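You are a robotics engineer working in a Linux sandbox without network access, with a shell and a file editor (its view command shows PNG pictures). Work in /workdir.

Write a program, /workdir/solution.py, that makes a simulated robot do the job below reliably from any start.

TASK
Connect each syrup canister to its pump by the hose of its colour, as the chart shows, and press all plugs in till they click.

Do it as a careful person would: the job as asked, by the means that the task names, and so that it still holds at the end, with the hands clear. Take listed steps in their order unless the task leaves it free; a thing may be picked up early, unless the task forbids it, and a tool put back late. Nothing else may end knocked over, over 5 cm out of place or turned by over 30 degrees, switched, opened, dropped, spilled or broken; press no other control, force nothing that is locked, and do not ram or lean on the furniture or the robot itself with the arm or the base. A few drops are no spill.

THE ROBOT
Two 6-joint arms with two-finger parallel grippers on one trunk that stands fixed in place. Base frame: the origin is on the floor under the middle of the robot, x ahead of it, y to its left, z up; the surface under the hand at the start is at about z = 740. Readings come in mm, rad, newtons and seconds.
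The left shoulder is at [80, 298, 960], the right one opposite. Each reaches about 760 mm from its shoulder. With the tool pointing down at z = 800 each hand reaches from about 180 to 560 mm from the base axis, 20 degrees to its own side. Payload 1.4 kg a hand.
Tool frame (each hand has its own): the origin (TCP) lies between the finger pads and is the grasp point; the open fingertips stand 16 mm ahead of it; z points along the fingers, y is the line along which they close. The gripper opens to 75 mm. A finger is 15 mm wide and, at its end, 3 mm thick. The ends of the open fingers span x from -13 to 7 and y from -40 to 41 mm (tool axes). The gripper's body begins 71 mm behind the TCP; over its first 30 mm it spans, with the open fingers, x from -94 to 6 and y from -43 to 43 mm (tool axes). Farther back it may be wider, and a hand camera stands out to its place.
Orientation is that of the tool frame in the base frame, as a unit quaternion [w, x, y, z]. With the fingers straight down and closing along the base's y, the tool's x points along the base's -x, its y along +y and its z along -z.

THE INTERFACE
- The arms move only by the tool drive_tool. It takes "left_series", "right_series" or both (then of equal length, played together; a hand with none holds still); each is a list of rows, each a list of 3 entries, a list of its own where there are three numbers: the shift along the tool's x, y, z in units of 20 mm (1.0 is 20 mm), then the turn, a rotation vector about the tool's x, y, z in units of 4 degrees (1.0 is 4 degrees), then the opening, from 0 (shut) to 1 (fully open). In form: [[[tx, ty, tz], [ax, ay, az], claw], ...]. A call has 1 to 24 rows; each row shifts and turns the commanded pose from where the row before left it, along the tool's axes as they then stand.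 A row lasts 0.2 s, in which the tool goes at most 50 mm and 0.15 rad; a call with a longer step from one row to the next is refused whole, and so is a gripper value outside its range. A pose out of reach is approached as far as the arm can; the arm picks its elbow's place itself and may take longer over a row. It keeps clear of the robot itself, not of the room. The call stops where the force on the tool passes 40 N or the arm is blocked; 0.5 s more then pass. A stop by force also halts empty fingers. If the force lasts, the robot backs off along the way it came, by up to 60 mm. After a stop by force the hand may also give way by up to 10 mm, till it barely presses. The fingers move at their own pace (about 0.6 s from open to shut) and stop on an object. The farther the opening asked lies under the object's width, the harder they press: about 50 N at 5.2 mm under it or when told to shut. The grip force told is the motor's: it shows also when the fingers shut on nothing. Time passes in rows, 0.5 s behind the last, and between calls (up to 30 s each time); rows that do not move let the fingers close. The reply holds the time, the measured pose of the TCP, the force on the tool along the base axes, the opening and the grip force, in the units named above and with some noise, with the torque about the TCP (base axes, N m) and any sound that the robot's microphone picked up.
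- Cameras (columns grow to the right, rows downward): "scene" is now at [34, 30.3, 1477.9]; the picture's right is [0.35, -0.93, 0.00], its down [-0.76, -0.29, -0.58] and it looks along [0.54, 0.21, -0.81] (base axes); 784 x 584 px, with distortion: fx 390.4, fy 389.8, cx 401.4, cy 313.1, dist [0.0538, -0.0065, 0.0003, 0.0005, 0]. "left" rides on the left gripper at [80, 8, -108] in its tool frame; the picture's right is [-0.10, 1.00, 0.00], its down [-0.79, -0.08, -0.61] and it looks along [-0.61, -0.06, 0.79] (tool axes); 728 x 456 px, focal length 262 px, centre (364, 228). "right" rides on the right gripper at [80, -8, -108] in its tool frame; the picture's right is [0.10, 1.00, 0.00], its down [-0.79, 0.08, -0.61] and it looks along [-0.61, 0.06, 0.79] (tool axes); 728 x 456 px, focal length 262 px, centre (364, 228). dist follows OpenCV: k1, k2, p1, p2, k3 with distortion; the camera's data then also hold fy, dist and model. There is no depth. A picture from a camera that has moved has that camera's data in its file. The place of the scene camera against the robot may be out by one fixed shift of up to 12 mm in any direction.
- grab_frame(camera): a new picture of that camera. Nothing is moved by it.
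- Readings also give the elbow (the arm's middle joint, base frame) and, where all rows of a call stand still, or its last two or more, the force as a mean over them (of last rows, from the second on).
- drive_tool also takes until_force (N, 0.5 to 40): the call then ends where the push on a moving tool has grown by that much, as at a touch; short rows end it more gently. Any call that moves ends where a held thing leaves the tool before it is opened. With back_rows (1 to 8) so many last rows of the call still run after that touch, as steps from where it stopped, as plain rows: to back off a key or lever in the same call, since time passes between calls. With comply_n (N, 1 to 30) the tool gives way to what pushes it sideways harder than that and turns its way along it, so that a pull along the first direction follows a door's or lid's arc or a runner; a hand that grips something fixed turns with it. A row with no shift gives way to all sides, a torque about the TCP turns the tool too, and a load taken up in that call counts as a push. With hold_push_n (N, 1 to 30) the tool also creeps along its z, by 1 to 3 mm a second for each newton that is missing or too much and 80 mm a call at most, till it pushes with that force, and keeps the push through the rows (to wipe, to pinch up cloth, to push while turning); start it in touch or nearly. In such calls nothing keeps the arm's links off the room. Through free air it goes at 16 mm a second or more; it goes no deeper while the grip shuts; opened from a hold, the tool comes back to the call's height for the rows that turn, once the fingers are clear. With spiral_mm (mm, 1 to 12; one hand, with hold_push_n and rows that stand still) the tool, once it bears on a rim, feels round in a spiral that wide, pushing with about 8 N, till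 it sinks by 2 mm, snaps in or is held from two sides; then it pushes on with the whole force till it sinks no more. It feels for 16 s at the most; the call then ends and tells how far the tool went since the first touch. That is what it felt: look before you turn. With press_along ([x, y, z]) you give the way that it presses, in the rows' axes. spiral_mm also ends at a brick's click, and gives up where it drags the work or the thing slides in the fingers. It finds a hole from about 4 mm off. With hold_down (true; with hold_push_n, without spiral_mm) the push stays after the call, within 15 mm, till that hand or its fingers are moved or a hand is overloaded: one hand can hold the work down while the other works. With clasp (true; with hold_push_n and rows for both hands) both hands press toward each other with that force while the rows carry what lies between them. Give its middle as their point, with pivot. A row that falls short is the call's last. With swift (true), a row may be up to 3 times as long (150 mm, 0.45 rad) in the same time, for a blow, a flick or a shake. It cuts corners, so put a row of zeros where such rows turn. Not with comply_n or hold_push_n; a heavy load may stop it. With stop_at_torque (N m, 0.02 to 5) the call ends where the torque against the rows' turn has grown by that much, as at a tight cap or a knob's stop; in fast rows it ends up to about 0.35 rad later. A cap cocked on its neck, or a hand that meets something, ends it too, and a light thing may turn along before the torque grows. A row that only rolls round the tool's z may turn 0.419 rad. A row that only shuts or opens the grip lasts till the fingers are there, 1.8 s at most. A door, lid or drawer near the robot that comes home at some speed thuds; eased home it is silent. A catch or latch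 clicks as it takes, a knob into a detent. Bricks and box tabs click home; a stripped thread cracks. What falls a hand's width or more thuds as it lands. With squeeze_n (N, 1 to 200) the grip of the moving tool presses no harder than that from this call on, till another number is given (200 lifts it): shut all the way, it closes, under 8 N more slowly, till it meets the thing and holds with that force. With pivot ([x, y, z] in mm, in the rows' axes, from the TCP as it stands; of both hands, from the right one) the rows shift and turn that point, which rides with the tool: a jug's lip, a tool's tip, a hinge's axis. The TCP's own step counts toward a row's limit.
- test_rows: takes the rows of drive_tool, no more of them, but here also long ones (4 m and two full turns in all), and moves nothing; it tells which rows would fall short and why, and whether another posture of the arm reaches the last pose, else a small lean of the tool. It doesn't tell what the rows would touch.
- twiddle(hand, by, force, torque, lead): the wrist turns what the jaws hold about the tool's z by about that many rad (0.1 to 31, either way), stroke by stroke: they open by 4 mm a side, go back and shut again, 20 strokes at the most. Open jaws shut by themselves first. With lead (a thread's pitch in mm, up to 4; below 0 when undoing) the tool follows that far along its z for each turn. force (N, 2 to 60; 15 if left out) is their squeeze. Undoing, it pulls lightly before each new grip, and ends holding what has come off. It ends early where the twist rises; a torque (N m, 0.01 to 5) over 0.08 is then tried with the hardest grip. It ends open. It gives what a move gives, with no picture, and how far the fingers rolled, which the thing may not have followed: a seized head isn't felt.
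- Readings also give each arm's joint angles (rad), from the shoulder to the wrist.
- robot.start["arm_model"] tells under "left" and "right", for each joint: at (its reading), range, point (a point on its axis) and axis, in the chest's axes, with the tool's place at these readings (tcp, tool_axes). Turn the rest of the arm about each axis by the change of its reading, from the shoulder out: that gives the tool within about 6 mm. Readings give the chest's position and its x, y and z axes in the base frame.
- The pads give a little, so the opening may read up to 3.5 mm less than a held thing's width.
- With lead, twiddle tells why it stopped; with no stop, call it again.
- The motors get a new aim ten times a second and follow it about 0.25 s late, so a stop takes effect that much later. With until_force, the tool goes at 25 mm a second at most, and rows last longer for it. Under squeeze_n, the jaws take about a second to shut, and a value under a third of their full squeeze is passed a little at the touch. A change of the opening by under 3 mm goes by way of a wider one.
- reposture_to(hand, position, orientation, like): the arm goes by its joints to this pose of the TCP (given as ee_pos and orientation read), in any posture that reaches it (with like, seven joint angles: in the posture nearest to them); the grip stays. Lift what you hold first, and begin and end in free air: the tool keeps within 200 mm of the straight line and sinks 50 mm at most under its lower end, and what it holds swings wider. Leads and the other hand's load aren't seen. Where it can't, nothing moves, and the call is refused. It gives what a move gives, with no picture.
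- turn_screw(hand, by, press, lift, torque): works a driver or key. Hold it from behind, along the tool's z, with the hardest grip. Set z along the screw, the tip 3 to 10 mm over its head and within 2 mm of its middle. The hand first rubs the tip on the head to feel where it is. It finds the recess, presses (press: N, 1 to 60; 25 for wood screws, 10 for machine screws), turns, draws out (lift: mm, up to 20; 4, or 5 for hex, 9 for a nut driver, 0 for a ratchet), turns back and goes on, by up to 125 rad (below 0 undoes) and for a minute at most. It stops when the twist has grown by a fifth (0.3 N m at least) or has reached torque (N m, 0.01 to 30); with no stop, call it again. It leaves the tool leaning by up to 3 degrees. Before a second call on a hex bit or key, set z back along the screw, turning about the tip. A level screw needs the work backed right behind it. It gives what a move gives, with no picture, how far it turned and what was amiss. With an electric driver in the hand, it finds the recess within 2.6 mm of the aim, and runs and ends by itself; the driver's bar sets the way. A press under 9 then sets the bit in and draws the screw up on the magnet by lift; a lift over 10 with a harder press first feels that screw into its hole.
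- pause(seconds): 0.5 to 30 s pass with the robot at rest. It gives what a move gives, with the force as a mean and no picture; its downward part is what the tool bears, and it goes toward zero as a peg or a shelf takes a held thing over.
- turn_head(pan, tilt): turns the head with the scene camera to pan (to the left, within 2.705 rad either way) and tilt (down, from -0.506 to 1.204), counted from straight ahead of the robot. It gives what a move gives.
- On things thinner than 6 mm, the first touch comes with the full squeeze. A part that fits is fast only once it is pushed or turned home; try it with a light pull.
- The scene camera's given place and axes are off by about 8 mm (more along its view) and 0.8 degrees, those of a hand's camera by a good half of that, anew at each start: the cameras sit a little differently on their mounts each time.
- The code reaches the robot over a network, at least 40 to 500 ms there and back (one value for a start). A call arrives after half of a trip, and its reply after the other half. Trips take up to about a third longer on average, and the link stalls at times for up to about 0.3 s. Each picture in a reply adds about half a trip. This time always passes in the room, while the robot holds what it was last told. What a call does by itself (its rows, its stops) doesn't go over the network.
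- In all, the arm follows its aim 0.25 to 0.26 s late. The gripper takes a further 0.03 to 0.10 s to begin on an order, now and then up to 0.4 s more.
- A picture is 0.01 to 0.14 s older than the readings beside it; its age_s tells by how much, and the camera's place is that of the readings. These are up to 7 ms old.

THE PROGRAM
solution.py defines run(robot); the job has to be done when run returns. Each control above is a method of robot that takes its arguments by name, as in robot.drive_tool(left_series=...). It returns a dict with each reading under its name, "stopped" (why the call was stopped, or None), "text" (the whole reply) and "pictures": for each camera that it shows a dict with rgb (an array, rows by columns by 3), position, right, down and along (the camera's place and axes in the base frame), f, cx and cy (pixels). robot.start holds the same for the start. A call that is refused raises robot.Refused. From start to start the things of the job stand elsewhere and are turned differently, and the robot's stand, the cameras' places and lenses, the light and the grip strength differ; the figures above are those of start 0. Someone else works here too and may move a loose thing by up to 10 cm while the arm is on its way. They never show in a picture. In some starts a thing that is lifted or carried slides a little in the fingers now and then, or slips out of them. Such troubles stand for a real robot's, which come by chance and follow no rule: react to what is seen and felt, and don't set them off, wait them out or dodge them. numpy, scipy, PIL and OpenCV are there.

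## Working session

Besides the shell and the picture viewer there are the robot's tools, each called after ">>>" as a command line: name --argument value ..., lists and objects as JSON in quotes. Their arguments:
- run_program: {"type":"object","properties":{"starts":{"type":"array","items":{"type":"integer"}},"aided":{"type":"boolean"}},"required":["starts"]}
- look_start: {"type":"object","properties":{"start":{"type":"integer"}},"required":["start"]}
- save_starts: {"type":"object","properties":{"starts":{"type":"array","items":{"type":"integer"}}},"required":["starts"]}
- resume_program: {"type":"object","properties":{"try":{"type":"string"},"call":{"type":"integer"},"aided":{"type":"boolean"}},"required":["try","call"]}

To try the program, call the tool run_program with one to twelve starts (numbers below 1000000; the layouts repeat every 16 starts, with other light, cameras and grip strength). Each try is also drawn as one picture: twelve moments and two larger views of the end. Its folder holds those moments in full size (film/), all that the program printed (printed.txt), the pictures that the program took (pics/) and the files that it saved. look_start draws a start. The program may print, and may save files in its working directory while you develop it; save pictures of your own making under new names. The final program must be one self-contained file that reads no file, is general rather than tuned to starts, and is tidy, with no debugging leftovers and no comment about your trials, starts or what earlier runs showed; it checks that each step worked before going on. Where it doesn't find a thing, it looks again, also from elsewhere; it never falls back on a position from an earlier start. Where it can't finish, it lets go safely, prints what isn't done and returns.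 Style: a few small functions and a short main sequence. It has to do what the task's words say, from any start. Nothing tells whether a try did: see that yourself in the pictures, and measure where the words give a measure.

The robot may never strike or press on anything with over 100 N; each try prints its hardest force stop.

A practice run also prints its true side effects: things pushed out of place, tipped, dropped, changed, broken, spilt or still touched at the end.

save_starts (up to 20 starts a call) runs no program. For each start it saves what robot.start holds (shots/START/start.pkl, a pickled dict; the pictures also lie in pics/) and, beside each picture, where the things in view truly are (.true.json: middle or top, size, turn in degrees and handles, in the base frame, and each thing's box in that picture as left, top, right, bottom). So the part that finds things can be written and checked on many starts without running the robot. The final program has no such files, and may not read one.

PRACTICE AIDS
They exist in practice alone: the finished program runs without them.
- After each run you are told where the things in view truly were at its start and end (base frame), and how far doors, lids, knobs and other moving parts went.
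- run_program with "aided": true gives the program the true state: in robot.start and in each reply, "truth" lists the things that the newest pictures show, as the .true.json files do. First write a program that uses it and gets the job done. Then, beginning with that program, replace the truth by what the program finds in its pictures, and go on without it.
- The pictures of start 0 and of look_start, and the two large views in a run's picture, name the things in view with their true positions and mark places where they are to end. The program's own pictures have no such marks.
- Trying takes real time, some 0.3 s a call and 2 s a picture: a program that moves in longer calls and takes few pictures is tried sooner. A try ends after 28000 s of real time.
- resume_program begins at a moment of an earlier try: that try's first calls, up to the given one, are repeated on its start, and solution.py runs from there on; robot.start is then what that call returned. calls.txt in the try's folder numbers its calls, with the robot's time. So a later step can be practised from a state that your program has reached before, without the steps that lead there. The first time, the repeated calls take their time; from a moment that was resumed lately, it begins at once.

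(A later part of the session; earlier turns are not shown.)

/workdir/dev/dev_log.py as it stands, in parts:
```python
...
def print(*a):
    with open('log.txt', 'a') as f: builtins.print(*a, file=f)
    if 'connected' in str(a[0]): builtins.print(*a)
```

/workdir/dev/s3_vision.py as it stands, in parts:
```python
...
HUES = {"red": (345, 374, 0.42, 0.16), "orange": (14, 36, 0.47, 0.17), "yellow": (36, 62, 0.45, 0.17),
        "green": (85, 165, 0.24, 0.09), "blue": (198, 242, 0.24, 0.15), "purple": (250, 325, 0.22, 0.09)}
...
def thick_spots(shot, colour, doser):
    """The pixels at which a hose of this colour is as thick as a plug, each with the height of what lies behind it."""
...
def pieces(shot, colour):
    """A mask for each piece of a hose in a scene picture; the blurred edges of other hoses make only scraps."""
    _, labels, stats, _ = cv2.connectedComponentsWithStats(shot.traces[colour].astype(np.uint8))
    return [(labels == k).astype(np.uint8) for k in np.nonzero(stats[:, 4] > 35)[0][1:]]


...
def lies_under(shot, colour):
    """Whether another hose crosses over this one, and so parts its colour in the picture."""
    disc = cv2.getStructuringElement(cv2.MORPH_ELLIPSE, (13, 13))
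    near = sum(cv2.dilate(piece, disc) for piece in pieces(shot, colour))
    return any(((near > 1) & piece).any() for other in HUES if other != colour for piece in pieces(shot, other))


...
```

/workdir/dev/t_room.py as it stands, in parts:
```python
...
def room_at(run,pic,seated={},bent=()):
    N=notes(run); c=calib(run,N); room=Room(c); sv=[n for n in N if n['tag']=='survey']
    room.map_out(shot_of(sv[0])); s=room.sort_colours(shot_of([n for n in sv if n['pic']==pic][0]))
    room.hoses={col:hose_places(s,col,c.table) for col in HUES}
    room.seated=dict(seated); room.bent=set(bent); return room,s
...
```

```bash
cd /workdir/dev; cat s4_planning.py
```

```text
from s3_vision import *

# ---------------------------------------------------------------- planning

# The robot's own plate and the feet of its arms, as boxes in the base frame.
ROBOT = np.array([[[-250, -445, 790], [169, 445, 848]],
                  [[0, 248, 848], [122, 352, 1005]], [[0, -352, 848], [122, -248, 1005]]])
FINGER = np.array([[4, 2, 14, 2], [-7, 2, 14, 2], [0, 6, -14, 6], [-33, 6, -17, 6], [-46, 8, -32, 8], [-3, 10, -42, 9],
                   [-31, 10, -45, 9], [-59, 10, -48, 9], [-72, 11, -63, 10], [-6, 12, -66, 12], [-85, 12, -79, 12]], float)
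HAND = np.array([[-8, 30, -85, 14], [-8, -30, -85, 14], [-80, 30, -85, 14], [-80, -30, -85, 14],
                 [-44, 0, -115, 42], [-44, 0, -166, 40], [40, 0, -104, 15], [80, 0, -108, 22]], float)
FINGER_CORNERS = np.array([[6, 0, 16], [-9, 0, 16]])
HELD_OPENING, FULL_DEPTH, HOVER = 12.0, 5.7, 45.0

# Angles between the fingers and the pin, each with what speaks against it. A hose that has been handled stays bent,
# and fingers that slant over it would press on its hump and rock the plug back.
INSERTING_ANGLES = [(np.radians(a), c) for a, c in ((55, 0), (60, 0.5), (50, 0.5), (65, 2), (44, 1.5))]
STEEP_ANGLES = [(np.radians(a), c) for a, c in ((75, 0), (70, 1), (65, 3), (60, 4.5), (55, 5))]
MOVING_ANGLES = [(np.radians(a), c) for a, c in ((90, 0), (75, 0), (105, 0), (60, 0.3), (120, 0.5),
                                                  (-90, 0), (-75, 0), (-105, 0), (-60, 0.5), (-120, 0.5))]
TWISTS = sorted(((skew / 18) ** 2 + abs(roll) / 80, np.radians(skew), np.radians(roll))
                for skew in (0, 10, -10, 20, -20, 30, -30) for roll in (0, 13, -13, 25, -25, 50, -50, 80, -80, 115, -115, 150, -150))

# The directions, from the doser's x axis, in which a hose may run from its first socket to its loose end.
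COURSES = np.radians(np.arange(-175, 181, 5))

Hold = namedtuple("Hold", "cost place held q opening")
Plan = namedtuple("Plan", "cost side plug angle grasp goal seats")
NO_HOLD, NO_PLAN = Hold(np.inf, *[None] * 4), Plan(np.inf, *[None] * 6)


def cheapest(options, default=None):
    return min((o for o in options if o and o[0] < np.inf), key=lambda o: o[0], default=default)


def plug_in_hand(angle, depth=FULL_DEPTH):
    """A held plug's frame in the tool's: z runs along the pin, and x across it to the fingertips, depth beyond."""
    pin = np.array([np.sin(angle), 0, np.cos(angle)])
    deep = np.sign(angle) * np.array([-pin[2], 0, pin[0]])
    return frame(pin, deep, pin * ((FINGER_CORNERS @ pin).max() - 3.2) + deep * ((FINGER_CORNERS @ deep).max() - depth))


def box_gaps(points, boxes):
    """How far each point is from the nearest box; negative inside."""
    beyond = np.maximum(boxes[:, 0] - points[:, None], points[:, None] - boxes[:, 1])
    return (np.linalg.norm(np.maximum(beyond, 0), axis=2) + np.minimum(beyond.max(2), 0)).min(1)


class Room:
    """What stands and lies round the arms."""

    def __init__(self, calibration):
        self.calibration, self.linkage = calibration, calibration.linkage
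        self.outline, self.chart, self.bars = None, CANISTERS, None
        self.hoses, self.seated, self.loose_ends = {}, {}, {}
        self.unsure, self.snagged, self.bent = set(), set(), set()
        self.shunned, self.corrections = {side: [] for side in SIDES}, {colour: [] for colour in HUES}

    def map_out(self, scene):
        """Notes the table's edges and the chart's place; gives the chart's rows."""
        doser = self.calibration.doser
        self.outline, rows = find_table(scene, doser), chart_rows(scene, doser)
        self.chart, self.bars = chart_box(rows, doser, (-250, -250), (170, 72), 10), chart_box(rows, doser, (-73, -165), (73, 13), 10)
        return rows

    def sort_colours(self, shot):
        sort_colours(shot, self.calibration.doser, self.outline, self.bars)
        return shot

    def socket(self, number):
        return apply(self.calibration.doser, MARKS[number])

    def ground(self, point):
        """The height of what a plug at a point lies on: the table or the doser's top."""
        on_top = box_gaps(apply(invert(self.calibration.doser), [point - 20 * UP]), HOUSING[None])[0] < 0
        return self.calibration.table + DOSER_HEIGHT * on_top

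    def sockets_of(self, colour):
        return [number for number, own in self.seated.items() if own == colour]

    def arches(self):
        """Points along the hoses that rise from sockets, to their other socket or to their loose end."""
        points = [[0, 0, -1e4]]
        for colour in HUES:
            ends = [self.socket(number) + 30 * UP for number in self.sockets_of(colour)]
            ends += [self.loose_ends[colour]] if len(ends) == 1 and colour in self.loose_ends else []
            for t in np.linspace(0, np.pi, 12) if len(ends) == 2 else []:
                rise = max(135 - 0.35 * np.linalg.norm(ends[0] - ends[1]), 40)
                points.append((ends[0] + ends[1]) / 2 + (ends[0] - ends[1]) / 2 * np.cos(t) + UP * rise * np.sin(t))
        return np.array(points)

    def thickets(self, carried=None):
        """Boxes in the doser's frame that hold whatever may rise from the sockets, but for the hose that is carried."""
        boxes = [HOUSING]
        for colour in set(self.seated.values()) - {carried}:
            ends = MARKS[self.sockets_of(colour)]
            low, high = ends.min(0), ends.max(0)
            if high[2] > 0:
                boxes.append([[-20, low[1] - 70, -1e3], [160, high[1] + 70, 155]])
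            elif colour in self.loose_ends:
                line = np.linspace(low, apply(invert(self.calibration.doser), self.loose_ends[colour]), 10)[:7]
                boxes += [[[x - 30, y - 30, -1e3], [x + 30, y + 30, z + 85]] for x, y, z in line]
            else:
                boxes.append([[-150, low[1] - 200, -1e3], [50, low[1] + 200, 85]])
        return np.array(boxes)

    def tangle(self, side, q, thickets):
        """How deep the arm gets among the hoses in a posture."""
        centres, radii, _ = self.balls(side, q, 40)
        return max(0, 15 - (box_gaps(apply(invert(self.calibration.doser), centres), thickets) - radii).min())

    def balls(self, side, q, opening):
        """Balls that fill the fingers, the hand and the forearm; the first four are the fingertips."""
        T, P, _ = self.linkage[side].chain(q)
        finger = FINGER + [0, opening / 2, 0, 0]
        hand = np.vstack([np.stack([finger, finger * [1, -1, 1, 1]], 1).reshape(-1, 4), HAND])
        wrist = apply(T, self.linkage[side].wrist)
        motor = wrist + 1.65 * (P[4] - wrist)
        rest = [motor, motor + 0.55 * (P[3] - wrist), P[3], (P[3] + P[2]) / 2]
        return np.vstack([apply(T, hand[:, :3]), *rest]), np.r_[hand[:, 3], 42, 42, 42, 38], P

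    def leeway(self, side, q, opening, give=0.0):
        """How far the aim that brings about a posture is from one that the robot refuses, for it goes by its readings."""
        aim = q - self.calibration.joint_error(side, q) + give
        centres, radii, _ = self.balls(side, aim, opening)
        gaps = box_gaps(centres, ROBOT) - radii + np.where(np.arange(len(radii)) < 2 * len(FINGER), -3, 3)
        return gaps.min() if self.linkage[side].margin(aim) > 0 else -np.inf

    def strain(self, side, q, opening, wish=15.0, arches=None):
        """0 for a posture with room to spare, more for a tight one, and infinite for one that cannot be."""
        margin = self.linkage[side].margin(q)
        if margin < 0.04:
            return np.inf
        centres, radii, P = self.balls(side, q, opening)
        plugs = [MARKS[number] + [[-7, -7, 0], [7, 7, 32]] for number in self.seated]
        own = box_gaps(centres, ROBOT)
        gaps = np.minimum(own, box_gaps(apply(invert(self.calibration.doser), centres),
                                        np.array([HOUSING, CANISTERS, RACK, self.chart] + plugs)))
        gaps[:-2] = np.minimum(gaps[:-2], distances(centres[:-2], np.linspace(P[1], P[2], 6)).min(1) - 42)
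        gaps, heights = gaps - radii, centres[:, 2] - radii - self.calibration.table
        leeway = self.leeway(side, q, opening) if margin < 0.12 or (own - radii).min() < 45 else np.inf
        if gaps[4:].min() < 2 or gaps.min() < -1 or heights.min() < -3.5 or leeway < 2:
            return np.inf
        cost = 2 * max(0, 1 - margin / 0.3) ** 2 + (np.maximum(0, 1 - np.minimum(gaps, heights)[4:] / wish) ** 2).sum()
        cost += 5 * max(0, 1 - leeway / 16) + 3 * sum(abs(q - other).max() < 0.2 for other in self.shunned[side])
        if arches is not None:
            cost += 0.3 * np.clip(1 - (distances(centres, arches).min(1) - radii) / 30, 0, 2).sum()
        return cost

    def hides(self, point, eye):
        """Whether the doser or the robot is in the line of sight to a point."""
        line = np.linspace(eye, point, 30)
        return (box_gaps(line, ROBOT).min() < 12
                or box_gaps(apply(invert(self.calibration.doser), line), np.array([HOUSING, CANISTERS])).min() < 6)

    def clutter(self, plug, colour):
        """How much other hoses and the table's edge speak against gripping a plug where it lies."""
        others = np.vstack([np.full((1, 3), 1e4)] + [p for c, p in self.hoses.items() if c != colour])
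        along, _, aside = apply(invert(frame(np.cross(plug.pin, UP), plug.pin, plug.centre)), others).T
        nearest = np.hypot(np.maximum(abs(along + 8) - 16, 0), aside).min()
        return 8 * np.clip(1.5 - nearest / 16, 0, 1) + max(0, 2 - room_on_table(self.outline, plug.centre) / 25) ** 2

    def bend(self, plug, colour):
        """Whether a hose that lies free curves to the left (1) or to the right (-1) as seen from before its plug."""
        points = apply(invert(lying(plug)), self.hoses[colour])
        return -1 if points[np.linalg.norm(points, axis=1) < 130, 1].sum() > 0 else 1

    def course(self, socket):
        """The direction, from the doser's x axis, in which the hose of a seated plug runs to its far end."""
        points = apply(invert(self.calibration.doser), self.hoses[self.seated[socket]])[:, :2] - MARKS[socket, :2]
        x, y = np.median(sorted([[0, 1], *points[np.linalg.norm(points, axis=1) < 300]], key=np.linalg.norm)[-60:], axis=0)
        return np.arctan2(y, x)

    def peril(self, point):
        """How much speaks against a hose's end at a point: the table's edge, and the robot's plate that hides it."""
        return max(0, 3 - room_on_table(self.outline, point) / 20) ** 2 + max(0, ROBOT[0, 1, 0] + 45 - point[0]) / 8

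    def crowding(self, points):
        """How near a hose at these points is to the doser, the chart, the robot, the table's edge and the end of reach."""
        things = box_gaps(apply(invert(self.calibration.doser), points), np.array([HOUSING, CANISTERS, self.chart]))
        reach = 620 - distances(points, np.array([linkage.base for linkage in self.linkage.values()])).min(1)
        gaps = [things, box_gaps(points + 70 * UP, ROBOT), room_on_table(self.outline, points), reach]
        return np.exp(-np.array(gaps) / 50).sum(0).mean()

    def sweep(self, side, a, keys, b):
        """Postures that lead from a through the keys to b, with the TCP going straight from each to the next."""
        linkage, path = self.linkage[side], [a]
        keys = [linkage.key(a), *keys, linkage.key(b)]
        for u, v in zip(keys, keys[1:]):
            for key in np.linspace(u, v, int(max(np.linalg.norm((v - u)[:3]) / 35, abs(v - u)[3:].max() / 0.25)) + 2)[1:]:
                path.append(linkage.reach(path[-1], key))
                if path[-1] is None:
                    return None
        return path + [b]

    def rated(self, side, path, opening, cost=0.0, carried=None):
        """A path with its cost."""
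        if path is None:
            return None
        thickets = self.thickets(carried)
        for q in path[1:-1]:
            cost += 0.15 + self.strain(side, q, opening, 45) / 3 + self.tangle(side, q, thickets) / (30 if carried else 8)
            if cost == np.inf:
                return None
        return cost, path

    def route(self, side, a, b, opening):
        """A free way for the empty hand: direct, or up, round the arm's foot and down."""
        linkage = self.linkage[side]
        keys = np.linspace(linkage.key(a), linkage.key(b), 5)
        x, y = (keys[[0, -1], :2] - linkage.base[:2]).T
        bearings, radii = np.linspace(*np.arctan2(y, x), 5), np.linspace(*np.hypot(x, y), 5)
        paths = [list(np.linspace(a, b, int(abs(a - b).max() / 0.08) + 2))]
        for height, limits in itertools.product((130, 200, 270, 330), ((0, 1e3), (340, 480))):
            out = np.r_[radii[0], np.clip(radii[1:-1], *limits), radii[-1]]
            round_ = linkage.base[:2] + (out * [np.cos(bearings), np.sin(bearings)]).T
            paths.append(self.sweep(side, a, np.c_[round_, np.maximum(keys[:, 2], self.calibration.table + height), keys[:, 3:]], b))
        best = cheapest(self.rated(side, path, opening) for path in paths)


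def upward(tool):
    """The steepest way up that keeps a plug midway between the fingers."""
    return unit(UP - tool[:3, 1] * tool[2, 1])


def hold(room, side, held, place, opening, cost=0.0, arches=None):
    """How the hand would hold a plug at a place; it must also be able to come down to it."""
    tool, linkage = place @ invert(held), room.linkage[side]
    q = linkage.solve(tool)
    cost += room.strain(side, q, opening, arches=arches)
    for height, wider in ((HOVER, 12), (30, 6), (15, 0)):
        if cost < np.inf:
            cost += room.strain(side, linkage.solve(shifted(tool, height * upward(tool))), opening + wider) / 5
    return Hold(cost, place, held, q, opening)


def hover_tool(hold_):
    return shifted(hold_.place @ invert(hold_.held), HOVER * upward(hold_.place))


def lying(plug, skew=0.0, roll=0.0):
    """The frame in which to grip a plug from above. Skew fingers squeeze it forward, so they take it farther ahead."""
    pin = turn(skew * UP) @ plug.pin
    return frame(pin, -UP, plug.centre + 6 * (pin - plug.pin) + 5 * abs(skew) * pin) @ pose(turn(roll * UP), np.zeros(3))


def plan_grasp(room, side, plug, angle, twists=TWISTS):
    """The best way to take a plug. A hand that leans aside reaches less deep, for one finger meets the table first.
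    Over a plug that stands, it opens wide to pass the hose."""
    ground = room.ground(plug.centre)
    best, height = NO_HOLD, max(plug.centre[2] - ground, 6.5) - 2.5 * (ground > room.calibration.table)
    for cost, skew, roll in twists:
        if cost >= best.cost:
            break
        place = lying(plug, skew, roll)
        depth = min(FULL_DEPTH, (height - 9 * abs(place[2, 1])) / max(-place[2, 0], 0.1))
        if depth > 2.8 and place[2, 0] < 0.35:
            for opening, more in [(40, 0), (22, 0.8)] if plug.pin[2] < -0.4 else [(22, 0)]:
                best = cheapest([best, hold(room, side, plug_in_hand(angle, depth), place, opening + 22 * abs(skew),
                                            cost + more + 0.4 * (FULL_DEPTH - depth) * (1 + FULL_DEPTH - depth))], best)
< truncated line 262 >

def plan_seats(room, side, socket, angle):
    """For each bearing of the hand that allows it, how to hold a plug in a socket and to press it."""
    arches, ahead, held, seats = room.arches(), room.calibration.doser[:3, 0], plug_in_hand(angle), {}
    for bearing in np.radians(np.arange(-100, 101, 10)):
        place = frame(-UP, turn(bearing * UP) @ ahead, room.socket(socket) + GRIP_FRONT * UP)
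        seat = hold(room, side, held, place, 26, bearing ** 2 / 2, arches)
        if seat.cost < np.inf:
            leeway = min(room.leeway(side, seat.q, HELD_OPENING, room.linkage[side].give(seat.q, held, f)) for f in (5, 10, 22))
            if leeway > 8:
                seats[bearing] = seat._replace(cost=seat.cost + max(0, 18 - leeway) / 3)
    return seats


class Planner:
    """Plans how a plug of a colour gets into the first of its open sockets: straight away, or by way of a stage,
    which is a better place on the table. The anchor is the socket in which the hose's other end sits."""

    def __init__(self, room, colour, sockets):
        self.room, self.colour, self.doser = room, colour, room.calibration.doser
        self.socket, self.last = sockets[0], sockets[-1]
        self.anchor = next(map(room.socket, room.sockets_of(colour)), None)
        self.onward = Planner(room, colour, sockets[1:]) if sockets[1:] else None
        self.seats = functools.cache(lambda side, angle: plan_seats(room, side, self.socket, angle))

    def seat(self, side, angle, bend=0):
        """The best seat. A hand that is turned against a hose's bend would fling its loose end toward the canisters."""
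        return cheapest((seat._replace(cost=seat.cost + 3 * max(0, -bend * bearing - 0.15) ** 2)
                         for bearing, seat in self.seats(side, angle).items()), NO_HOLD)

    def direct(self, plug, sides, only=None):
        best, humped = NO_PLAN, self.colour in self.room.bent and plug.pin[2] > -0.4
        bend = self.room.bend(plug, self.colour) if self.onward else 0
        for side, (angle, cost) in itertools.product(sides, STEEP_ANGLES if humped else INSERTING_ANGLES):
            seat = self.seat(side, angle, bend) if only in (None, angle) else NO_HOLD
            if cost + seat.cost < best.cost:
                grasp = plan_grasp(self.room, side, plug, angle)
                plan = Plan(cost + seat.cost + grasp.cost, side, plug, angle, grasp, seat._replace(held=grasp.held), True)
                best = cheapest([best, plan], best)
        return best

    def ease(self, plug, twists):
        """A quick figure for the cost of taking a plug from a place to the socket."""
        best = np.inf
        for (angle, cost), side in itertools.product(INSERTING_ANGLES[::3], SIDES):
            cost += self.seat(side, angle).cost
            if cost < best:
                best = min(best, cost + plan_grasp(self.room, side, plug, angle, twists).cost)
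        return best

    def sprung(self, course, distance=262, dip=0.8):
        """The loose plug of a hose that is in its first socket: the hose's spring takes it out till it stands on its pin."""
        root = self.room.socket(self.socket) if self.anchor is None else self.anchor
        yaw, height = turn_vector(self.doser[:3, :3])[2] + course, self.room.calibration.table + resting_height(dip)
        return Plug(root * [1, 1, 0] + distance * heading(yaw) + height * UP, pin_direction(yaw, dip), 1)

    def second_ends(self):
        """For each course, the cost of taking the second plug from there."""
        costs = np.where(abs(COURSES) < np.pi / 2, 8.0, 12.0)
        for k in np.nonzero(abs(abs(COURSES) - 2) < 0.45)[0]:
            plug = self.sprung(COURSES[k])
            costs[k] = min(min((self.onward or self).ease(plug, TWISTS[:11]), 7) + self.room.peril(plug.centre), 12)
        return costs

    def prospect(self, course, spread):
        """The cost of the second plug if its hose comes to take about this course."""
        return np.average(self.second_ends, weights=np.exp((np.cos(COURSES - course) - 1) * 2 / spread ** 2))

    def free_stages(self):
        """Places before the doser with some room to spare, also for the hose behind the plug."""
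        for x, y, yaw in itertools.product((-110, -135, -160), np.arange(-330, 331, 30), np.radians(np.arange(90, 271, 22.5))):
            centre = np.array([x, y, 6.5 - DOSER_HEIGHT])
            hose = centre - np.outer([90, 180, 270], heading(yaw))
            cost = 2 * (box_gaps(hose, np.array([HOUSING, CANISTERS])).min() < 30)
            cost += max(0, 2 - room_on_table(self.room.outline, apply(self.doser, hose[-1])) / 70) ** 2
            if cost < 4:
                plug = Plug(apply(self.doser, centre), self.doser[:3, :3] @ heading(yaw), 1)
                yield cost + self.ease(plug._replace(centre=plug.centre + 14 * self.doser[:3, 0]), TWISTS[:1]), plug

    def tethered_stages(self):
        """Places round the anchor at which the hose's spring leaves the plug be."""
        for course, (dip, cost) in itertools.product(COURSES[self.second_ends < 7], ((0.8, 0), (0.4, 0.5), (0, 1))):
            yield cost + self.prospect(course, 0.12), self.sprung(course, 240, dip)

    def stages(self):
        """Places from which a plug is easily taken, best first."""
        stages = self.free_stages() if self.anchor is None else self.tethered_stages()
        return sorted(((cost + self.room.clutter(plug, self.colour) / 2, plug) for cost, plug in stages if cost < np.inf), key=lambda s: s[0])

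    def staging(self, side, plug, angle, grasp, cost=0.0, best=NO_PLAN):
        """The plan that lays a plug down at a stage, if it is better than the best so far."""
        for ease, stage in self.stages:
            if cost + grasp.cost + ease >= best.cost:
                break
            distance = np.linalg.norm(stage.centre - plug.centre)
            if distance > 20 or stage.pin @ plug.pin < 0.9:
                goal = hold(self.room, side, grasp.held, lying(stage), 26, 0 if self.anchor is None else distance / 150)
                best = cheapest([best, Plan(cost + grasp.cost + ease + goal.cost, side, plug, angle, grasp, goal, False)], best)
        return best

    def best(self, plug, sides=SIDES):
        best = self.direct(plug, sides)
        for side, (angle, cost) in itertools.product(sides, MOVING_ANGLES + INSERTING_ANGLES[2::2]):
            if 5.5 + cost < best.cost:
                best = self.staging(side, plug, angle, plan_grasp(self.room, side, plug, angle), 5 + cost, best)
        return best

    def revised(self, plan, plug):
        """The plan for a plug that is now known better; it keeps its angle if that still does."""
        same = self.direct(plug, [plan.side], plan.angle) if plan.seats else NO_PLAN
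        return same if same.cost < plan.cost + 0.5 else self.best(plug, [plan.side])

    def pulling(self, socket, course, seats):
        """The plan that takes a plug out of a socket, and lays it down or seats it again. It is then turned so that
        its hose, which keeps its bend, swings from its course to a better one."""
        best, plug = NO_PLAN, Plug(self.room.socket(socket) + GRIP_FRONT * UP, -UP, 1)
        for side, (angle, cost) in itertools.product(SIDES, INSERTING_ANGLES):
            grasps = plan_seats(self.room, side, socket, angle)
            if not seats:
                best = self.staging(side, plug, angle, cheapest(grasps.values(), NO_HOLD), cost, best)
                continue
            for (before, grasp), (after, goal) in itertools.product(grasps.items(), self.seats(side, angle).items()):
                more = abs(after - before) + (self.prospect(course + after - before, 0.2) if self.onward else 0)
                best = cheapest([best, Plan(cost + grasp.cost + goal.cost + more, side, plug, angle, grasp, goal, True)], best)
        return best

    def dragging(self, eye):
        """The plan that takes a hose by a stretch that lies on the table, and draws it out into the open."""
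        best, room, points = NO_PLAN, self.room, self.room.hoses[self.colour]
        lying_free = [s for s in stretches(points) if s.quality > 0.6 and not room.hides(s.centre, eye)]
        shifts = sorted(((15 * room.crowding(points + 100 * heading(way)), way) for way in COURSES[::4] if lying_free))[:6]
        for stretch, side, (angle, cost) in itertools.product(lying_free, SIDES, MOVING_ANGLES):
            cost += room.clutter(stretch, self.colour) + np.linalg.norm(stretch.centre - points.mean(0)) / 50
            grasp = hold(room, side, plug_in_hand(angle, 4), lying(stretch), 40, cost)
            for crowding, way in shifts:
                if grasp.cost + crowding < best.cost:
                    goal = hold(room, side, grasp.held, shifted(grasp.place, 100 * heading(way)), 26)
                    best = cheapest([best, Plan(grasp.cost + crowding + goal.cost, side, stretch, angle, grasp, goal, False)], best)
        return best

    def landings(self, bend, bearing=0.0):
        """Where the loose end may be laid down before the first plug is seated, each with its cost: on the side to which
        the hose curves. The end then strays, the more so the farther the hand's bearing turns the hose toward it."""
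        for x, y in ((-100, 210), (-115, 190), (-130, 170), (-145, 150), (-160, 130), (-175, 110)):
            course = np.arctan2(y + 50, x + 35) - 0.15 + 0.3 * max(0, bend * bearing)
            yield self.prospect(bend * course, 0.2), self.room.socket(self.socket) + self.doser[:3, :3] @ [x, bend * y, -45], -bend * self.doser[:3, 1]

    def outlook(self, plug):
        """The cost of the second end, if this plug is the first."""
        return cheapest(self.landings(self.room.bend(plug, self.colour)))[0] if self.onward else 0

    def trails(self, plan, a, b, bend):
        """Ways that lift a loose hose clear of the table and lay it out behind the held plug."""
        linkage, table, place = self.room.linkage[plan.side], self.room.calibration.table, plan.goal.place
        start, end = linkage.key(a), linkage.key(b)
        x, y, _ = apply(invert(self.doser), start[:3])
        front, pin = apply(self.doser, [min(x, -150), y, 0]), (linkage.tool(a) @ plan.grasp.held)[:3, 2]
        bearing = np.arctan2(*(place[:3, 0] @ self.doser[:3, :3])[1::-1])
        landings = self.landings(bend, bearing) if plan.seats else [(c, apply(place, -s * UP), place[:3, 2]) for c, s in ((0, 230), (2, 160))]
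        for (cost, spot, way), height, share in itertools.product(landings, (280, 240, 200), (1, 0.6)):
            keys = [linkage.key_for(frame(direction, -UP, np.r_[point[:2], table + height]) @ invert(plan.grasp.held))
                    for direction, point in ((pin + 0.8 * way, front), (share * way + (1 - share) * pin, spot + 100 * way))]
            over = linkage.reach(b, keys[1])
            if over is not None:
                short = np.linalg.norm(linkage.key(over)[:3] - keys[1][:3])
                astray = 1 - unit((linkage.tool(over) @ plan.grasp.held)[:3, 2] * [1, 1, 0]) @ way
                over_hand = max(0, -unit(spot - place[:3, 3]) @ place[:3, 0] - 0.7)
                halfway = (keys[1] + end) / 2
                if plan.seats:
                    halfway[:2] += 0.2 * (keys[1] - end)[:2]
                halfway[2] = max(halfway[2] - 30, end[2] + 30)
                yield cost + (280 - height) / 20 + 3 * astray + short / 15 + 8 * over_hand, keys + [halfway]

    def swings(self, plan, a, b):
        """Ways that do not stretch a hose whose other end is connected."""
        start, end = (self.room.linkage[plan.side].key(q) for q in (a, b))
        for pull, height in itertools.product((0.15, 0.35, 0.5), (215, 235) if plan.seats else (80, 130, 180)):
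            keys = np.array([start, end])
            keys[0, :2] += pull * (self.anchor - start[:3])[:2]
            keys[:, 2] = np.maximum(keys[:, 2], min(start[2] + 20, self.room.calibration.table + 215))
            keys[:, 2] = np.maximum(keys[:, 2], self.room.calibration.table + height)
            yield max(0, distances(keys[:, :3], self.anchor[None] + 30 * UP).max() - 215) / 10, keys

    def hoists(self, plan, a, b):
        """Ways that lift a plug from its socket till its hose hangs free, turn it there, and let it down before the doser."""
        start, end = (self.room.linkage[plan.side].key(q) for q in (a, b))
        for height, out, aside in itertools.product((340, 280, 220, 160), (110, 80, 50, 0), (0, 50, -50)):
            keys = np.array([start, end, end])
            keys[1:, :3] += self.doser[:3, :3] @ [-out, aside, 0]
            keys[:, 2] = np.maximum(keys[:, 2], self.room.calibration.table + np.minimum(height, [height, height, 190]))
            yield (340 - height) / 30 + (110 - out) / 25 + abs(aside) / 100, keys

    def unhook(self, side, a):
        """A way that draws a hose up from between the canisters, where it may be caught, and brings it forward."""
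        linkage, over = self.room.linkage[side], self.room.socket(self.last)
        start, front = linkage.key(a), over - 240 * self.doser[:3, 0]
        for height, bearing in itertools.product(self.room.calibration.table + np.array([430, 390, 350]), (0, -0.6, 0.6)):
            tool = frame(turn(bearing * UP) @ (over - linkage.base) * [1, 1, 0] - 200 * UP, -UP, np.r_[over[:2], height])
            keys = [start + [0, 0, 150, 0, 0, 0], linkage.key_for(tool), linkage.key_for(pose(tool[:3, :3], np.r_[front[:2], height]))]
            end = linkage.reach(a, keys[-1])
            if end is not None and self.room.rated(side, self.room.sweep(side, a, keys[:-1], end), HELD_OPENING):
                return self.room.sweep(side, a, keys[:-1], end)
        return [a]

    def carry(self, plan, a, bend):
        """The way of the held plug from the posture a to the hover over its goal."""
        b = self.room.linkage[plan.side].solve(hover_tool(plan.goal))
        best, above = (np.inf, None, None), self.room.linkage[plan.side].key(b) + [0, 0, 45, 0, 0, 0]
        if self.anchor is not None:
            ways = list(self.swings(plan, a, b))
        else:
            ways = list(self.hoists(plan, a, b) if plan.seats and not bend else self.trails(plan, a, b, bend))
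        for cost, keys in sorted(ways + [(cost + 1.5, [*keys, above]) for cost, keys in ways], key=lambda o: o[0]):
            if 2 * cost + 5 < best[0]:
                rated = self.room.rated(plan.side, self.room.sweep(plan.side, a, keys, b), HELD_OPENING, 2 * cost, self.colour)
                best = cheapest([best, rated and (*rated, keys)], best)
        log('landing', bend, best[1] and (best[2][min(1, len(best[2]) - 2 + (self.anchor is None))][:3] - plan.goal.place[:3, 3]).round(), round(best[0], 1))  #dev
        return best[1] if best[1] or plan.seats else self.room.route(plan.side, a, b, HELD_OPENING)
```

```bash
cd /workdir/dev; cat t_room.py; cat t_n4.py; cat t_thin.py; cat p.py; cat mk.sh; sed -n 300,340p s6_job.py
```

```text
from t_notes import *
from dev_fmt import *
import s4_planning, s6_job, time
s4_planning.log=s6_job.log=lambda *a,**k:None
def room_at(run,pic,seated={},bent=()):
    N=notes(run); c=calib(run,N); room=Room(c); sv=[n for n in N if n['tag']=='survey']
    room.map_out(shot_of(sv[0])); s=room.sort_colours(shot_of([n for n in sv if n['pic']==pic][0]))
    room.hoses={col:hose_places(s,col,c.table) for col in HUES}
    room.seated=dict(seated); room.bent=set(bent); return room,s
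def why(room,side,q,opening=12):
    if q is None: return 'none'
    L=room.linkage[side]; centres,radii,P=room.balls(side,q,opening); D=apply(invert(room.calibration.doser),centres)
    g={'own':box_gaps(centres,ROBOT)-radii,'house':box_gaps(D,np.array([HOUSING,CANISTERS,RACK]))-radii,'chart':box_gaps(D,room.chart[None])-radii,'table':centres[:,2]-radii-room.calibration.table,'upper':distances(centres[:-2],np.linspace(P[1],P[2],6)).min(1)-42-radii[:-2]}
    return 'm%.2f '%L.margin(q)+' '.join('%s %d@%d'%(k,v.min(),v.argmin()) for k,v in g.items() if v.min()<15)+' lee %.0f'%room.leeway(side,q,opening)
from t_room import *
run='025_start25'; room,s=room_at(run,47); c=room.calibration
calls=[l.split() for l in open(f'../runs/{run}/calls.txt')]; grabs=[int(x[0]) for x in calls if len(x)>3 and x[3]=='grab_frame']
files=[f for f in sorted(glob.glob(f'../runs/{run}/pics/*.png'),key=lambda f:int(os.path.basename(f).split('_')[0])) if not os.path.basename(f).startswith('000')]
m=dict(zip(grabs,files))
f=m[76]; j=json.load(open(f[:-4]+'.json')); j=j.get('camera',j) if isinstance(j.get('camera'),dict) else j
j['rgb']=cv2.imread(f)[...,::-1]; sh=Shot('left',j); c.place(sh); room.sort_colours(sh); pl=Planner(room,'blue',[5,10])
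print('doser',c.doser.round(3),c.table)
for plug in loose_plugs(room,sh,'blue'):
    print(fmt(plug), apply(invert(c.doser),plug.centre).round(), (c.doser[:3,:3].T@plug.pin).round(2))
    for a in (90,75,105,60,120,-90,-75,-105,-60,-120,44):
        for roll in (0,13,-13,25,-25):
            place=lying(plug,0,np.radians(roll)); q=room.linkage['left'].solve(place@invert(plug_in_hand(np.radians(a),4.5)))
            print(a,roll,why(room,'left',q,22))
# rectified top view of the rack end
x,y=np.meshgrid(np.arange(-80,200,0.25),np.arange(260,100,-0.25))
for z in (-60,-45):
    im=sh.sample(apply(c.doser,np.stack([x,y,0*x+z],-1))).astype(np.uint8).copy()
    for v in range(-80,200,20): cv2.line(im,((v+80)*4,0),((v+80)*4,12),(255,0,255),1); cv2.putText(im,str(v),((v+80)*4,24),0,.4,(255,0,255))
    for v in range(100,260,20): cv2.line(im,(0,(260-v)*4),(1120,(260-v)*4),(255,0,255),1); cv2.putText(im,str(v),(0,(260-v)*4),0,.4,(255,0,255))
    cv2.imwrite(f'/tmp/r{-z}.png',im[...,::-1])
from t_room import *
COL=dict(red=(0,0,255),orange=(0,140,255),yellow=(0,255,255),green=(0,255,0),blue=(255,80,0),purple=(255,0,200))
ims=[]
for run in runs(['016','019','024','025','029']):
    N=notes(run); sv=[n for n in N if n['tag']=='survey']
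    room,s=room_at(run,sv[0]['pic']); c=room.calibration
    print(run,{k:(len(v),len(stretches(v)),'U' if lies_under(s,k) else '') for k,v in room.hoses.items()})
    if run in sys.argv[1:]:
        im=(s.rgb[...,::-1]*0.35).astype(np.uint8)
        for k in COL:
            for p in pieces(s,k): im[p>0]=COL[k]
        ims.append(im[120:500])
cv2.imwrite('/tmp/m.png',np.vstack([np.hstack(ims[i:i+2]) for i in range(0,len(ims),2)]))
# montage of the program's pictures by the log's p-number: p.py COLS run:pic:pic run:pic ...
import sys,glob,os,cv2,numpy as np
cols=int(sys.argv[1]); ims=[]
for arg in sys.argv[2:]:
    run,*pics=arg.split(':'); d=f'/workdir/runs/{run}'
    calls=[l.split() for l in open(d+'/calls.txt')]; grabs=[int(c[0]) for c in calls if len(c)>3 and c[3]=='grab_frame']
    files=[f for f in sorted(glob.glob(d+'/pics/*.png'),key=lambda f:int(os.path.basename(f).split('_')[0])) if not os.path.basename(f).startswith('000')]
    m=dict(zip(grabs,files))
    for n in pics:
        f=m[int(n)] if n!='e' else [f for f in files if 'scene' in f][-1]; im=cv2.imread(f)
        if 'scene' in f: im=cv2.resize(im[205:433,215:579],(728,456),interpolation=cv2.INTER_CUBIC)
        cv2.putText(im,run[4:]+' '+n,(5,20),0,.7,(255,0,255),2); ims.append(im)
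ims+= [ims[0]*0]*(-len(ims)%cols)
m=np.vstack([np.hstack(ims[i:i+cols]) for i in range(0,len(ims),cols)])
if cols>2: m=cv2.resize(m,None,fx=2.4/cols,fy=2.4/cols,interpolation=cv2.INTER_AREA)
cv2.imwrite('/tmp/m.png',m)
#!/bin/bash
# mk.sh dev|final [sed-expr]: concatenates the modules, drops local imports; final also drops #dev lines
python3 - "$@" <<'PY'
import sys,re,glob
mode=sys.argv[1]; out=''
files=sorted(glob.glob('/workdir/dev/s[0-9]_*.py'))+(['/workdir/dev/dev_log.py'] if mode=='dev' else [])
for f in files:
    t=re.sub(r'^from \w+ import \*\n\n?','',open(f).read(),flags=re.M)
    if mode=='final': t=re.sub(r'^.*#dev\n','',t,flags=re.M)
    out+=t.rstrip('\n')+'\n\n\n'
out=out.rstrip('\n')+'\n'
for extra in sys.argv[2:]: out+=extra+'\n'
open('/workdir/solution.py','w').write(out)
PY
        return self.arm.solve(self.place @ pose(np.eye(3), [*spot, depth - PIN_LENGTH]) @ invert(self.held))

    def where(self):
        """The place of the pin's tip; the links bend under the push."""
        bend = self.arm.calibration.x[Calibration.SAG[self.arm.side]] * STIFFNESS * self.give
        tool = self.arm.linkage.tool(self.arm.q - bend)
        return apply(invert(self.place) @ tool @ self.held, PIN_LENGTH * UP)

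    def press(self, spot, depths, force, lag=0.0):
        """Moves the pin through the depths, and leans on it at the last."""
        postures = [self.posture(spot, depth) for depth in depths]
        self.give = self.arm.linkage.give(postures[-1], self.held, force)
        aims = [q - self.arm.error(q) + lag for q in postures]
        try:
            self.arm.drive(aims[:-1] + [aims[-1] + self.give], 6 if len(depths) > 1 else 15)
        except Trouble:
            if not self.clicked:
                raise
        log('press', force, self.where(), self.arm.reply[self.arm.side + '_ft_force'], self.clicked)  #dev
        check_grip(self.arm)

    @property
    def clicked(self):
        return self.arm.heard.rfind("snap") > self.arm.heard.rfind("pop")

    @property
    def tipped(self):
        """Whether the hand has wandered since the pin went in, as it does when the plug turns over in the fingers."""
        return np.linalg.norm(self.where()[:2] - self.entry) > 4.8

    def probe(self, spot):
        """Whether the pin goes in at a spot. It comes down slowly, so that the joints lag evenly."""
        arm, (*here, depth) = self.arm, self.where()
        self.give = np.zeros(6)
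        arm.follow([self.posture(here, min(depth, -12)), self.posture(spot, -19)], 15)
        arm.follow([self.posture(spot, -7)], 5)
        log('probe', spot, self.where())  #dev
        self.press(spot, (2, 9), 5, arm.aim - arm.reading)
        self.entry = self.where()[:2]
        if 2.2 < self.where()[2] < 5.5 and not self.clicked:
            self.press(self.entry, [12], 9)
```

```bash
cd /workdir/dev; python3 ev.py 031 | grep -v "probes [1-4] F[0-9]* OK$" | cut -c1-220 | sed -n 1,80p; python3 p.py 2 031_start34:265:336:338:e 2>&1 | tail -3
```

```text
===== 031_start34
663s p287 red 9 [252 417 749 ] yaw 143 dip 10 q 0.83 direct left a60 2.6 g 0.0 roll 0 dir 11 o12.5 h304 m2 out0.25 STRAIGHTEN [8.74 3.37 7.07] probes 6 F13 OK
 DRAG blue None None  -> neither the blue hose nor a plug of it is seen within reach
 DRAG blue None None DRAG blue None None DRAG blue None None DRAG blue None None DRAG blue None None DRAG blue None None DRAG blue None None DRAG blue None None DRAG blue None None DRAG blue None None DRAG blue None None
===== 031_start73
163s p74 red 9 [260 499 756] yaw 120 dip 50 q 0.88 direct left a55 0.2 g 0.2 roll -8 dir -0 o11.7 h86 m5 out6.25 STRAIGHTEN [ 9.63 -0.21 6.46] probes 5 F9 OK
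560s p259 orange 7 [228 96 756 ] yaw -100 dip 47 q 0.84 direct left a44 3.0 g 1.4 roll -0 dir -30 o12.0 h273 m3 out6.5 STRAIGHTEN [ 7.38 -1.45 6.62] probes 6 F13 OK
641s p304 yellow 2 [447 456 746 ] yaw -2 dip -3 q 0.84 STAGE left a-75 6.5 g 0.0  roll -0  dir 157 o11.7 
687s p325 yellow 2 [191 508 745] yaw 134 dip 1 q 0.86 direct left a70 1.8 g 0.0 roll 0 dir 30 o11.6 h339 m1 out1.75 probes 9 F9 OK
860s p407 blue 5  -> the left hand cannot take the blue plug as it lies
964s p453 blue 10 [255 282 755 ] yaw 112 dip 42 q 0.90 direct left a55 3.4 g 1.5 roll -10 dir 20 o12.5 h472 m1 out7.0  -> the plug does not click
 -> the blue plug is laid down again
 -> all six hoses are connected, and all plugs have clicked
===== 031_start85
 -> !! drive_tool None ["right hand out of reach, approached as far as the arm can: row 3 (row 3: the arm would meet the robot's body; short by 5.0 mm and 0.017 rad)"]
 -> the right arm was stopped: right hand out of reach, approached as far as the arm can: row 3 (row 3: the arm would meet the robot's body; short by 5.0 mm and 0.017 rad)
106s p53 purple 3 [ 237 -146 746] yaw 161 dip 0 q 0.87 direct right a55 1.7 g 0.5 roll -0 dir 39 o12.1 h70 m6 out-0.75 STRAIGHTEN [14.78 -3.81 4.84] probes 10 F11 OK
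441s p216 orange 7  AGAIN Plug([264.7 -18.4 757.9] yaw -119 dip 55 q 0.78) 0.994910184 [264  -19  758] yaw -119 dip 54 q 0.82 STAGE left a-60 10.8 g 1.9  roll 0  dir -116 o11.6 
702s p342 yellow 2 [448  386 745] yaw -3 dip -2 q 0.80 STAGE left a-60 6.6 g 0.0  roll -0  dir -91 o11.7 
 -> all six hoses are connected, and all plugs have clicked
===== 031_start89
505s p234 orange 7  -> no orange plug lies where one was expected
532s p242 orange 7 [181 147 755] yaw -130 dip 47 q 0.82 direct left a44 8.6 g 7.0 roll -32 dir -30 o0.1  -> the left hand has missed the plug
578s p261 orange 7  -> no orange plug lies where one was expected
 UNPLUG orange 0 -137 Plan(direct left a55 cost 4.8 g 0.9 open 26 ro  -> !! drive_tool None ['heard: pop']
h282 m1 out-0.25 probes 5 F9 OK
668s p304 orange 7  -> no orange plug lies where one was expected
 UNPLUG orange 0 177 Plan(direct left a55 cost 5.7 g 0.9 open 26 rol  -> !! drive_tool None ['heard: pop']
766s p343 orange 7  -> no orange plug lies where one was expected
 UNPLUG orange 0 35 Plan(STAGE left a55 cost 1.7 g 0.2 open 26 roll  -> !! drive_tool None ['heard: pop']
974s p431 orange 0 [341 682 749] yaw 55 dip -10 q 0.85 STAGE left a-90 5.8 g 0.0  roll -0  dir 158 o12.3 
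 DRAG blue Plan(STAGE left a90 cost 5.8 g 0.9 open 40 roll 0 s 0.0 [269 161 745] yaw 56 dip 1 q 0.69 direct left a75 4.3 g 1.5  roll 0  dir -20 o3.5 
 -> all six hoses are connected, and all plugs have clicked
```

View /tmp/m.png

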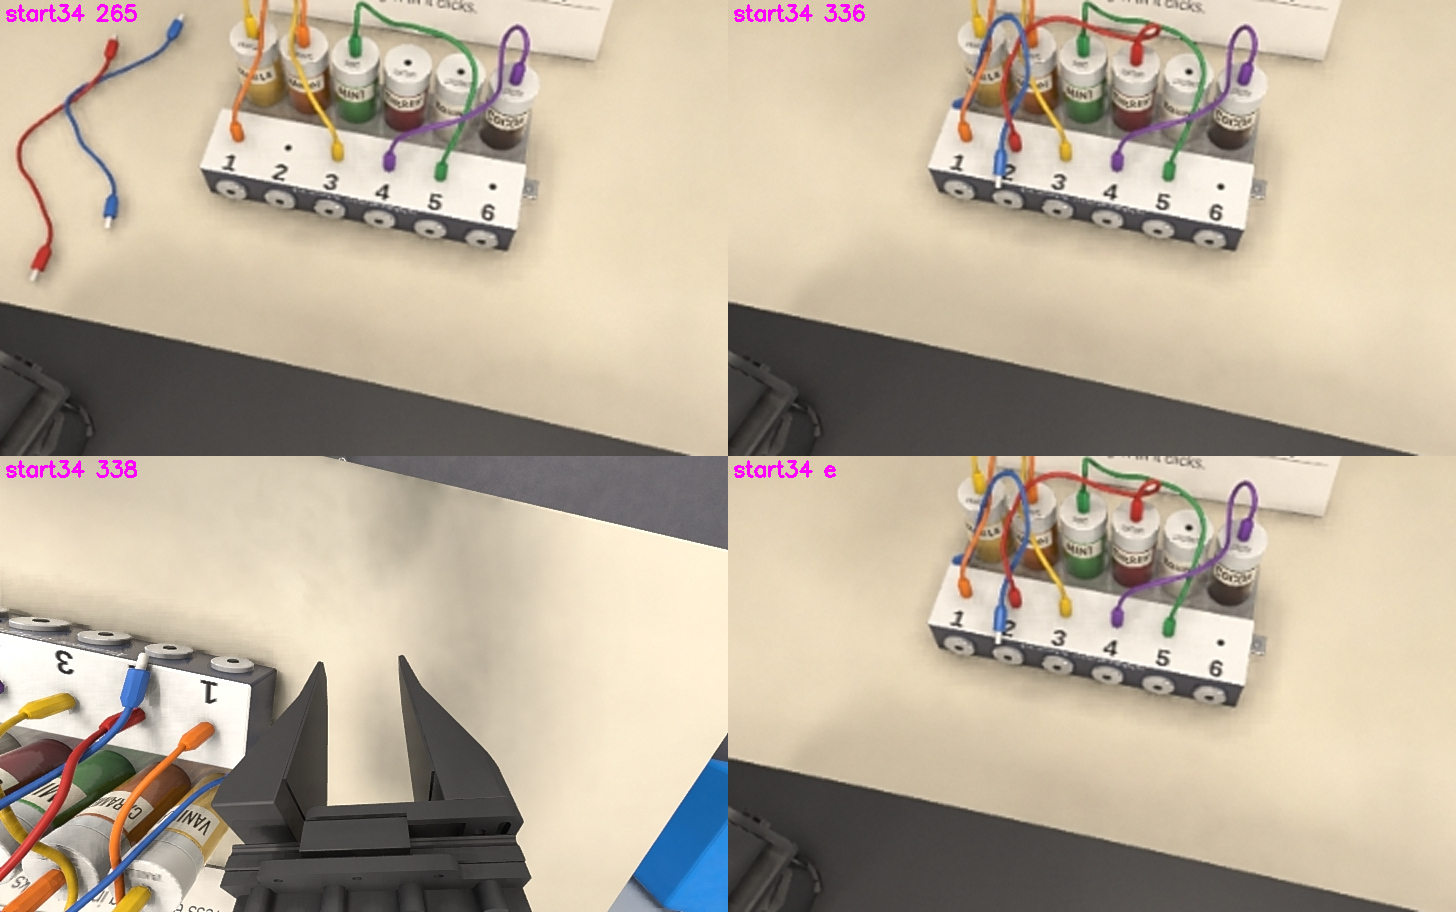

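```bash
cd /workdir/dev; cat > t_b34.py <<'E'
from t_room import *
run='031_start34'
room,s=room_at(run,265,{2:'yellow',6:'yellow',0:'orange',7:'orange',4:'green',8:'green',3:'purple',11:'purple'})
print({k:lies_under(s,k) for k in HUES})
COL=dict(red=(0,0,255),orange=(0,140,255),yellow=(0,255,255),green=(0,255,0),blue=(255,80,0),purple=(255,0,200))
im=(s.rgb[...,::-1]*0.35).astype(np.uint8)
for k in COL:
    for p in pieces(s,k): im[p>0]=COL[k]
a=cv2.resize(s.rgb[205:300,215:320,::-1],None,fx=7,fy=7,interpolation=cv2.INTER_CUBIC); b=cv2.resize(im[205:300,215:320],None,fx=7,fy=7,interpolation=cv2.INTER_NEAREST)
cv2.imwrite('/tmp/m.png',np.hstack([a,b]))
room,s=room_at(run,336,{2:'yellow',6:'yellow',0:'orange',7:'orange',4:'green',8:'green',3:'purple',11:'purple',1:'red',9:'red'})
print(thick_spots(s,'blue',room.calibration.doser))
E
python3 t_b34.py; grep -n "candidate" ../runs/031_start34/log.txt | tail -8 | cut -c1-250
```

```text
{'red': True, 'orange': True, 'yellow': False, 'green': False, 'blue': True, 'purple': False}
[]
152:  499 c215 p215 candidate red Plug([498.3 487.9 746.8] yaw 9 dip -1 q 0.83) Plan(STAGE left a-75 cost 5.6 g 0.0 open 22 roll 0 s 0.0 goal [246. 247.] dir -111) 6.0 3.0
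170:  559 c242 p242 candidate yellow Plug([223.5 368.1 747.3] yaw 175 dip 1 q 0.84) Plan(direct left a55 cost 1.0 g 0.5 open 22 roll -0 s 0.5 goal [471. 273.] dir -49) 0.0 0
171:  559 c242 p242 candidate yellow Plug([331.4 281.6 796.5] yaw -42 dip 1 q 0.57) None 0.0 0
189:  606 c265 p265 candidate red Plug([208.9 446.5 747.3] yaw -178 dip 1 q 0.85) Plan(direct left a55 cost 0.6 g 0.4 open 22 roll -0 s 0.2 goal [382. 214.] dir 1) 0.0 2.1
190:  606 c265 p265 candidate red Plug([498.  487.2 747.4] yaw 9 dip -1 q 0.84) Plan(STAGE left a-75 cost 5.8 g 0.0 open 22 roll 0 s 0.0 goal [246. 247.] dir -111) 6.3 3.0
191:  606 c265 p265 candidate blue Plug([285.6 398.7 747.3] yaw -166 dip 1 q 0.85) Plan(direct left a55 cost 0.5 g 0.5 open 22 roll 0 s 0.0 goal [388. -10.] dir 1) 0.0 3.0
192:  606 c265 p265 candidate blue Plug([548.3 421.4 747.3] yaw -4 dip -0 q 0.85) Plan(STAGE left a-75 cost 5.6 g 0.0 open 22 roll -0 s 0.0 goal [246. 247.] dir -111) 0.0 2.0
209:  663 c287 p287 candidate red Plug([255.8 422.8 747.2] yaw 135 dip 0 q 0.90) Plan(direct left a60 cost 3.0 g 0.4 open 26 roll -0 s 2.1 goal [476. 105.] dir 11) 8.0 0
```

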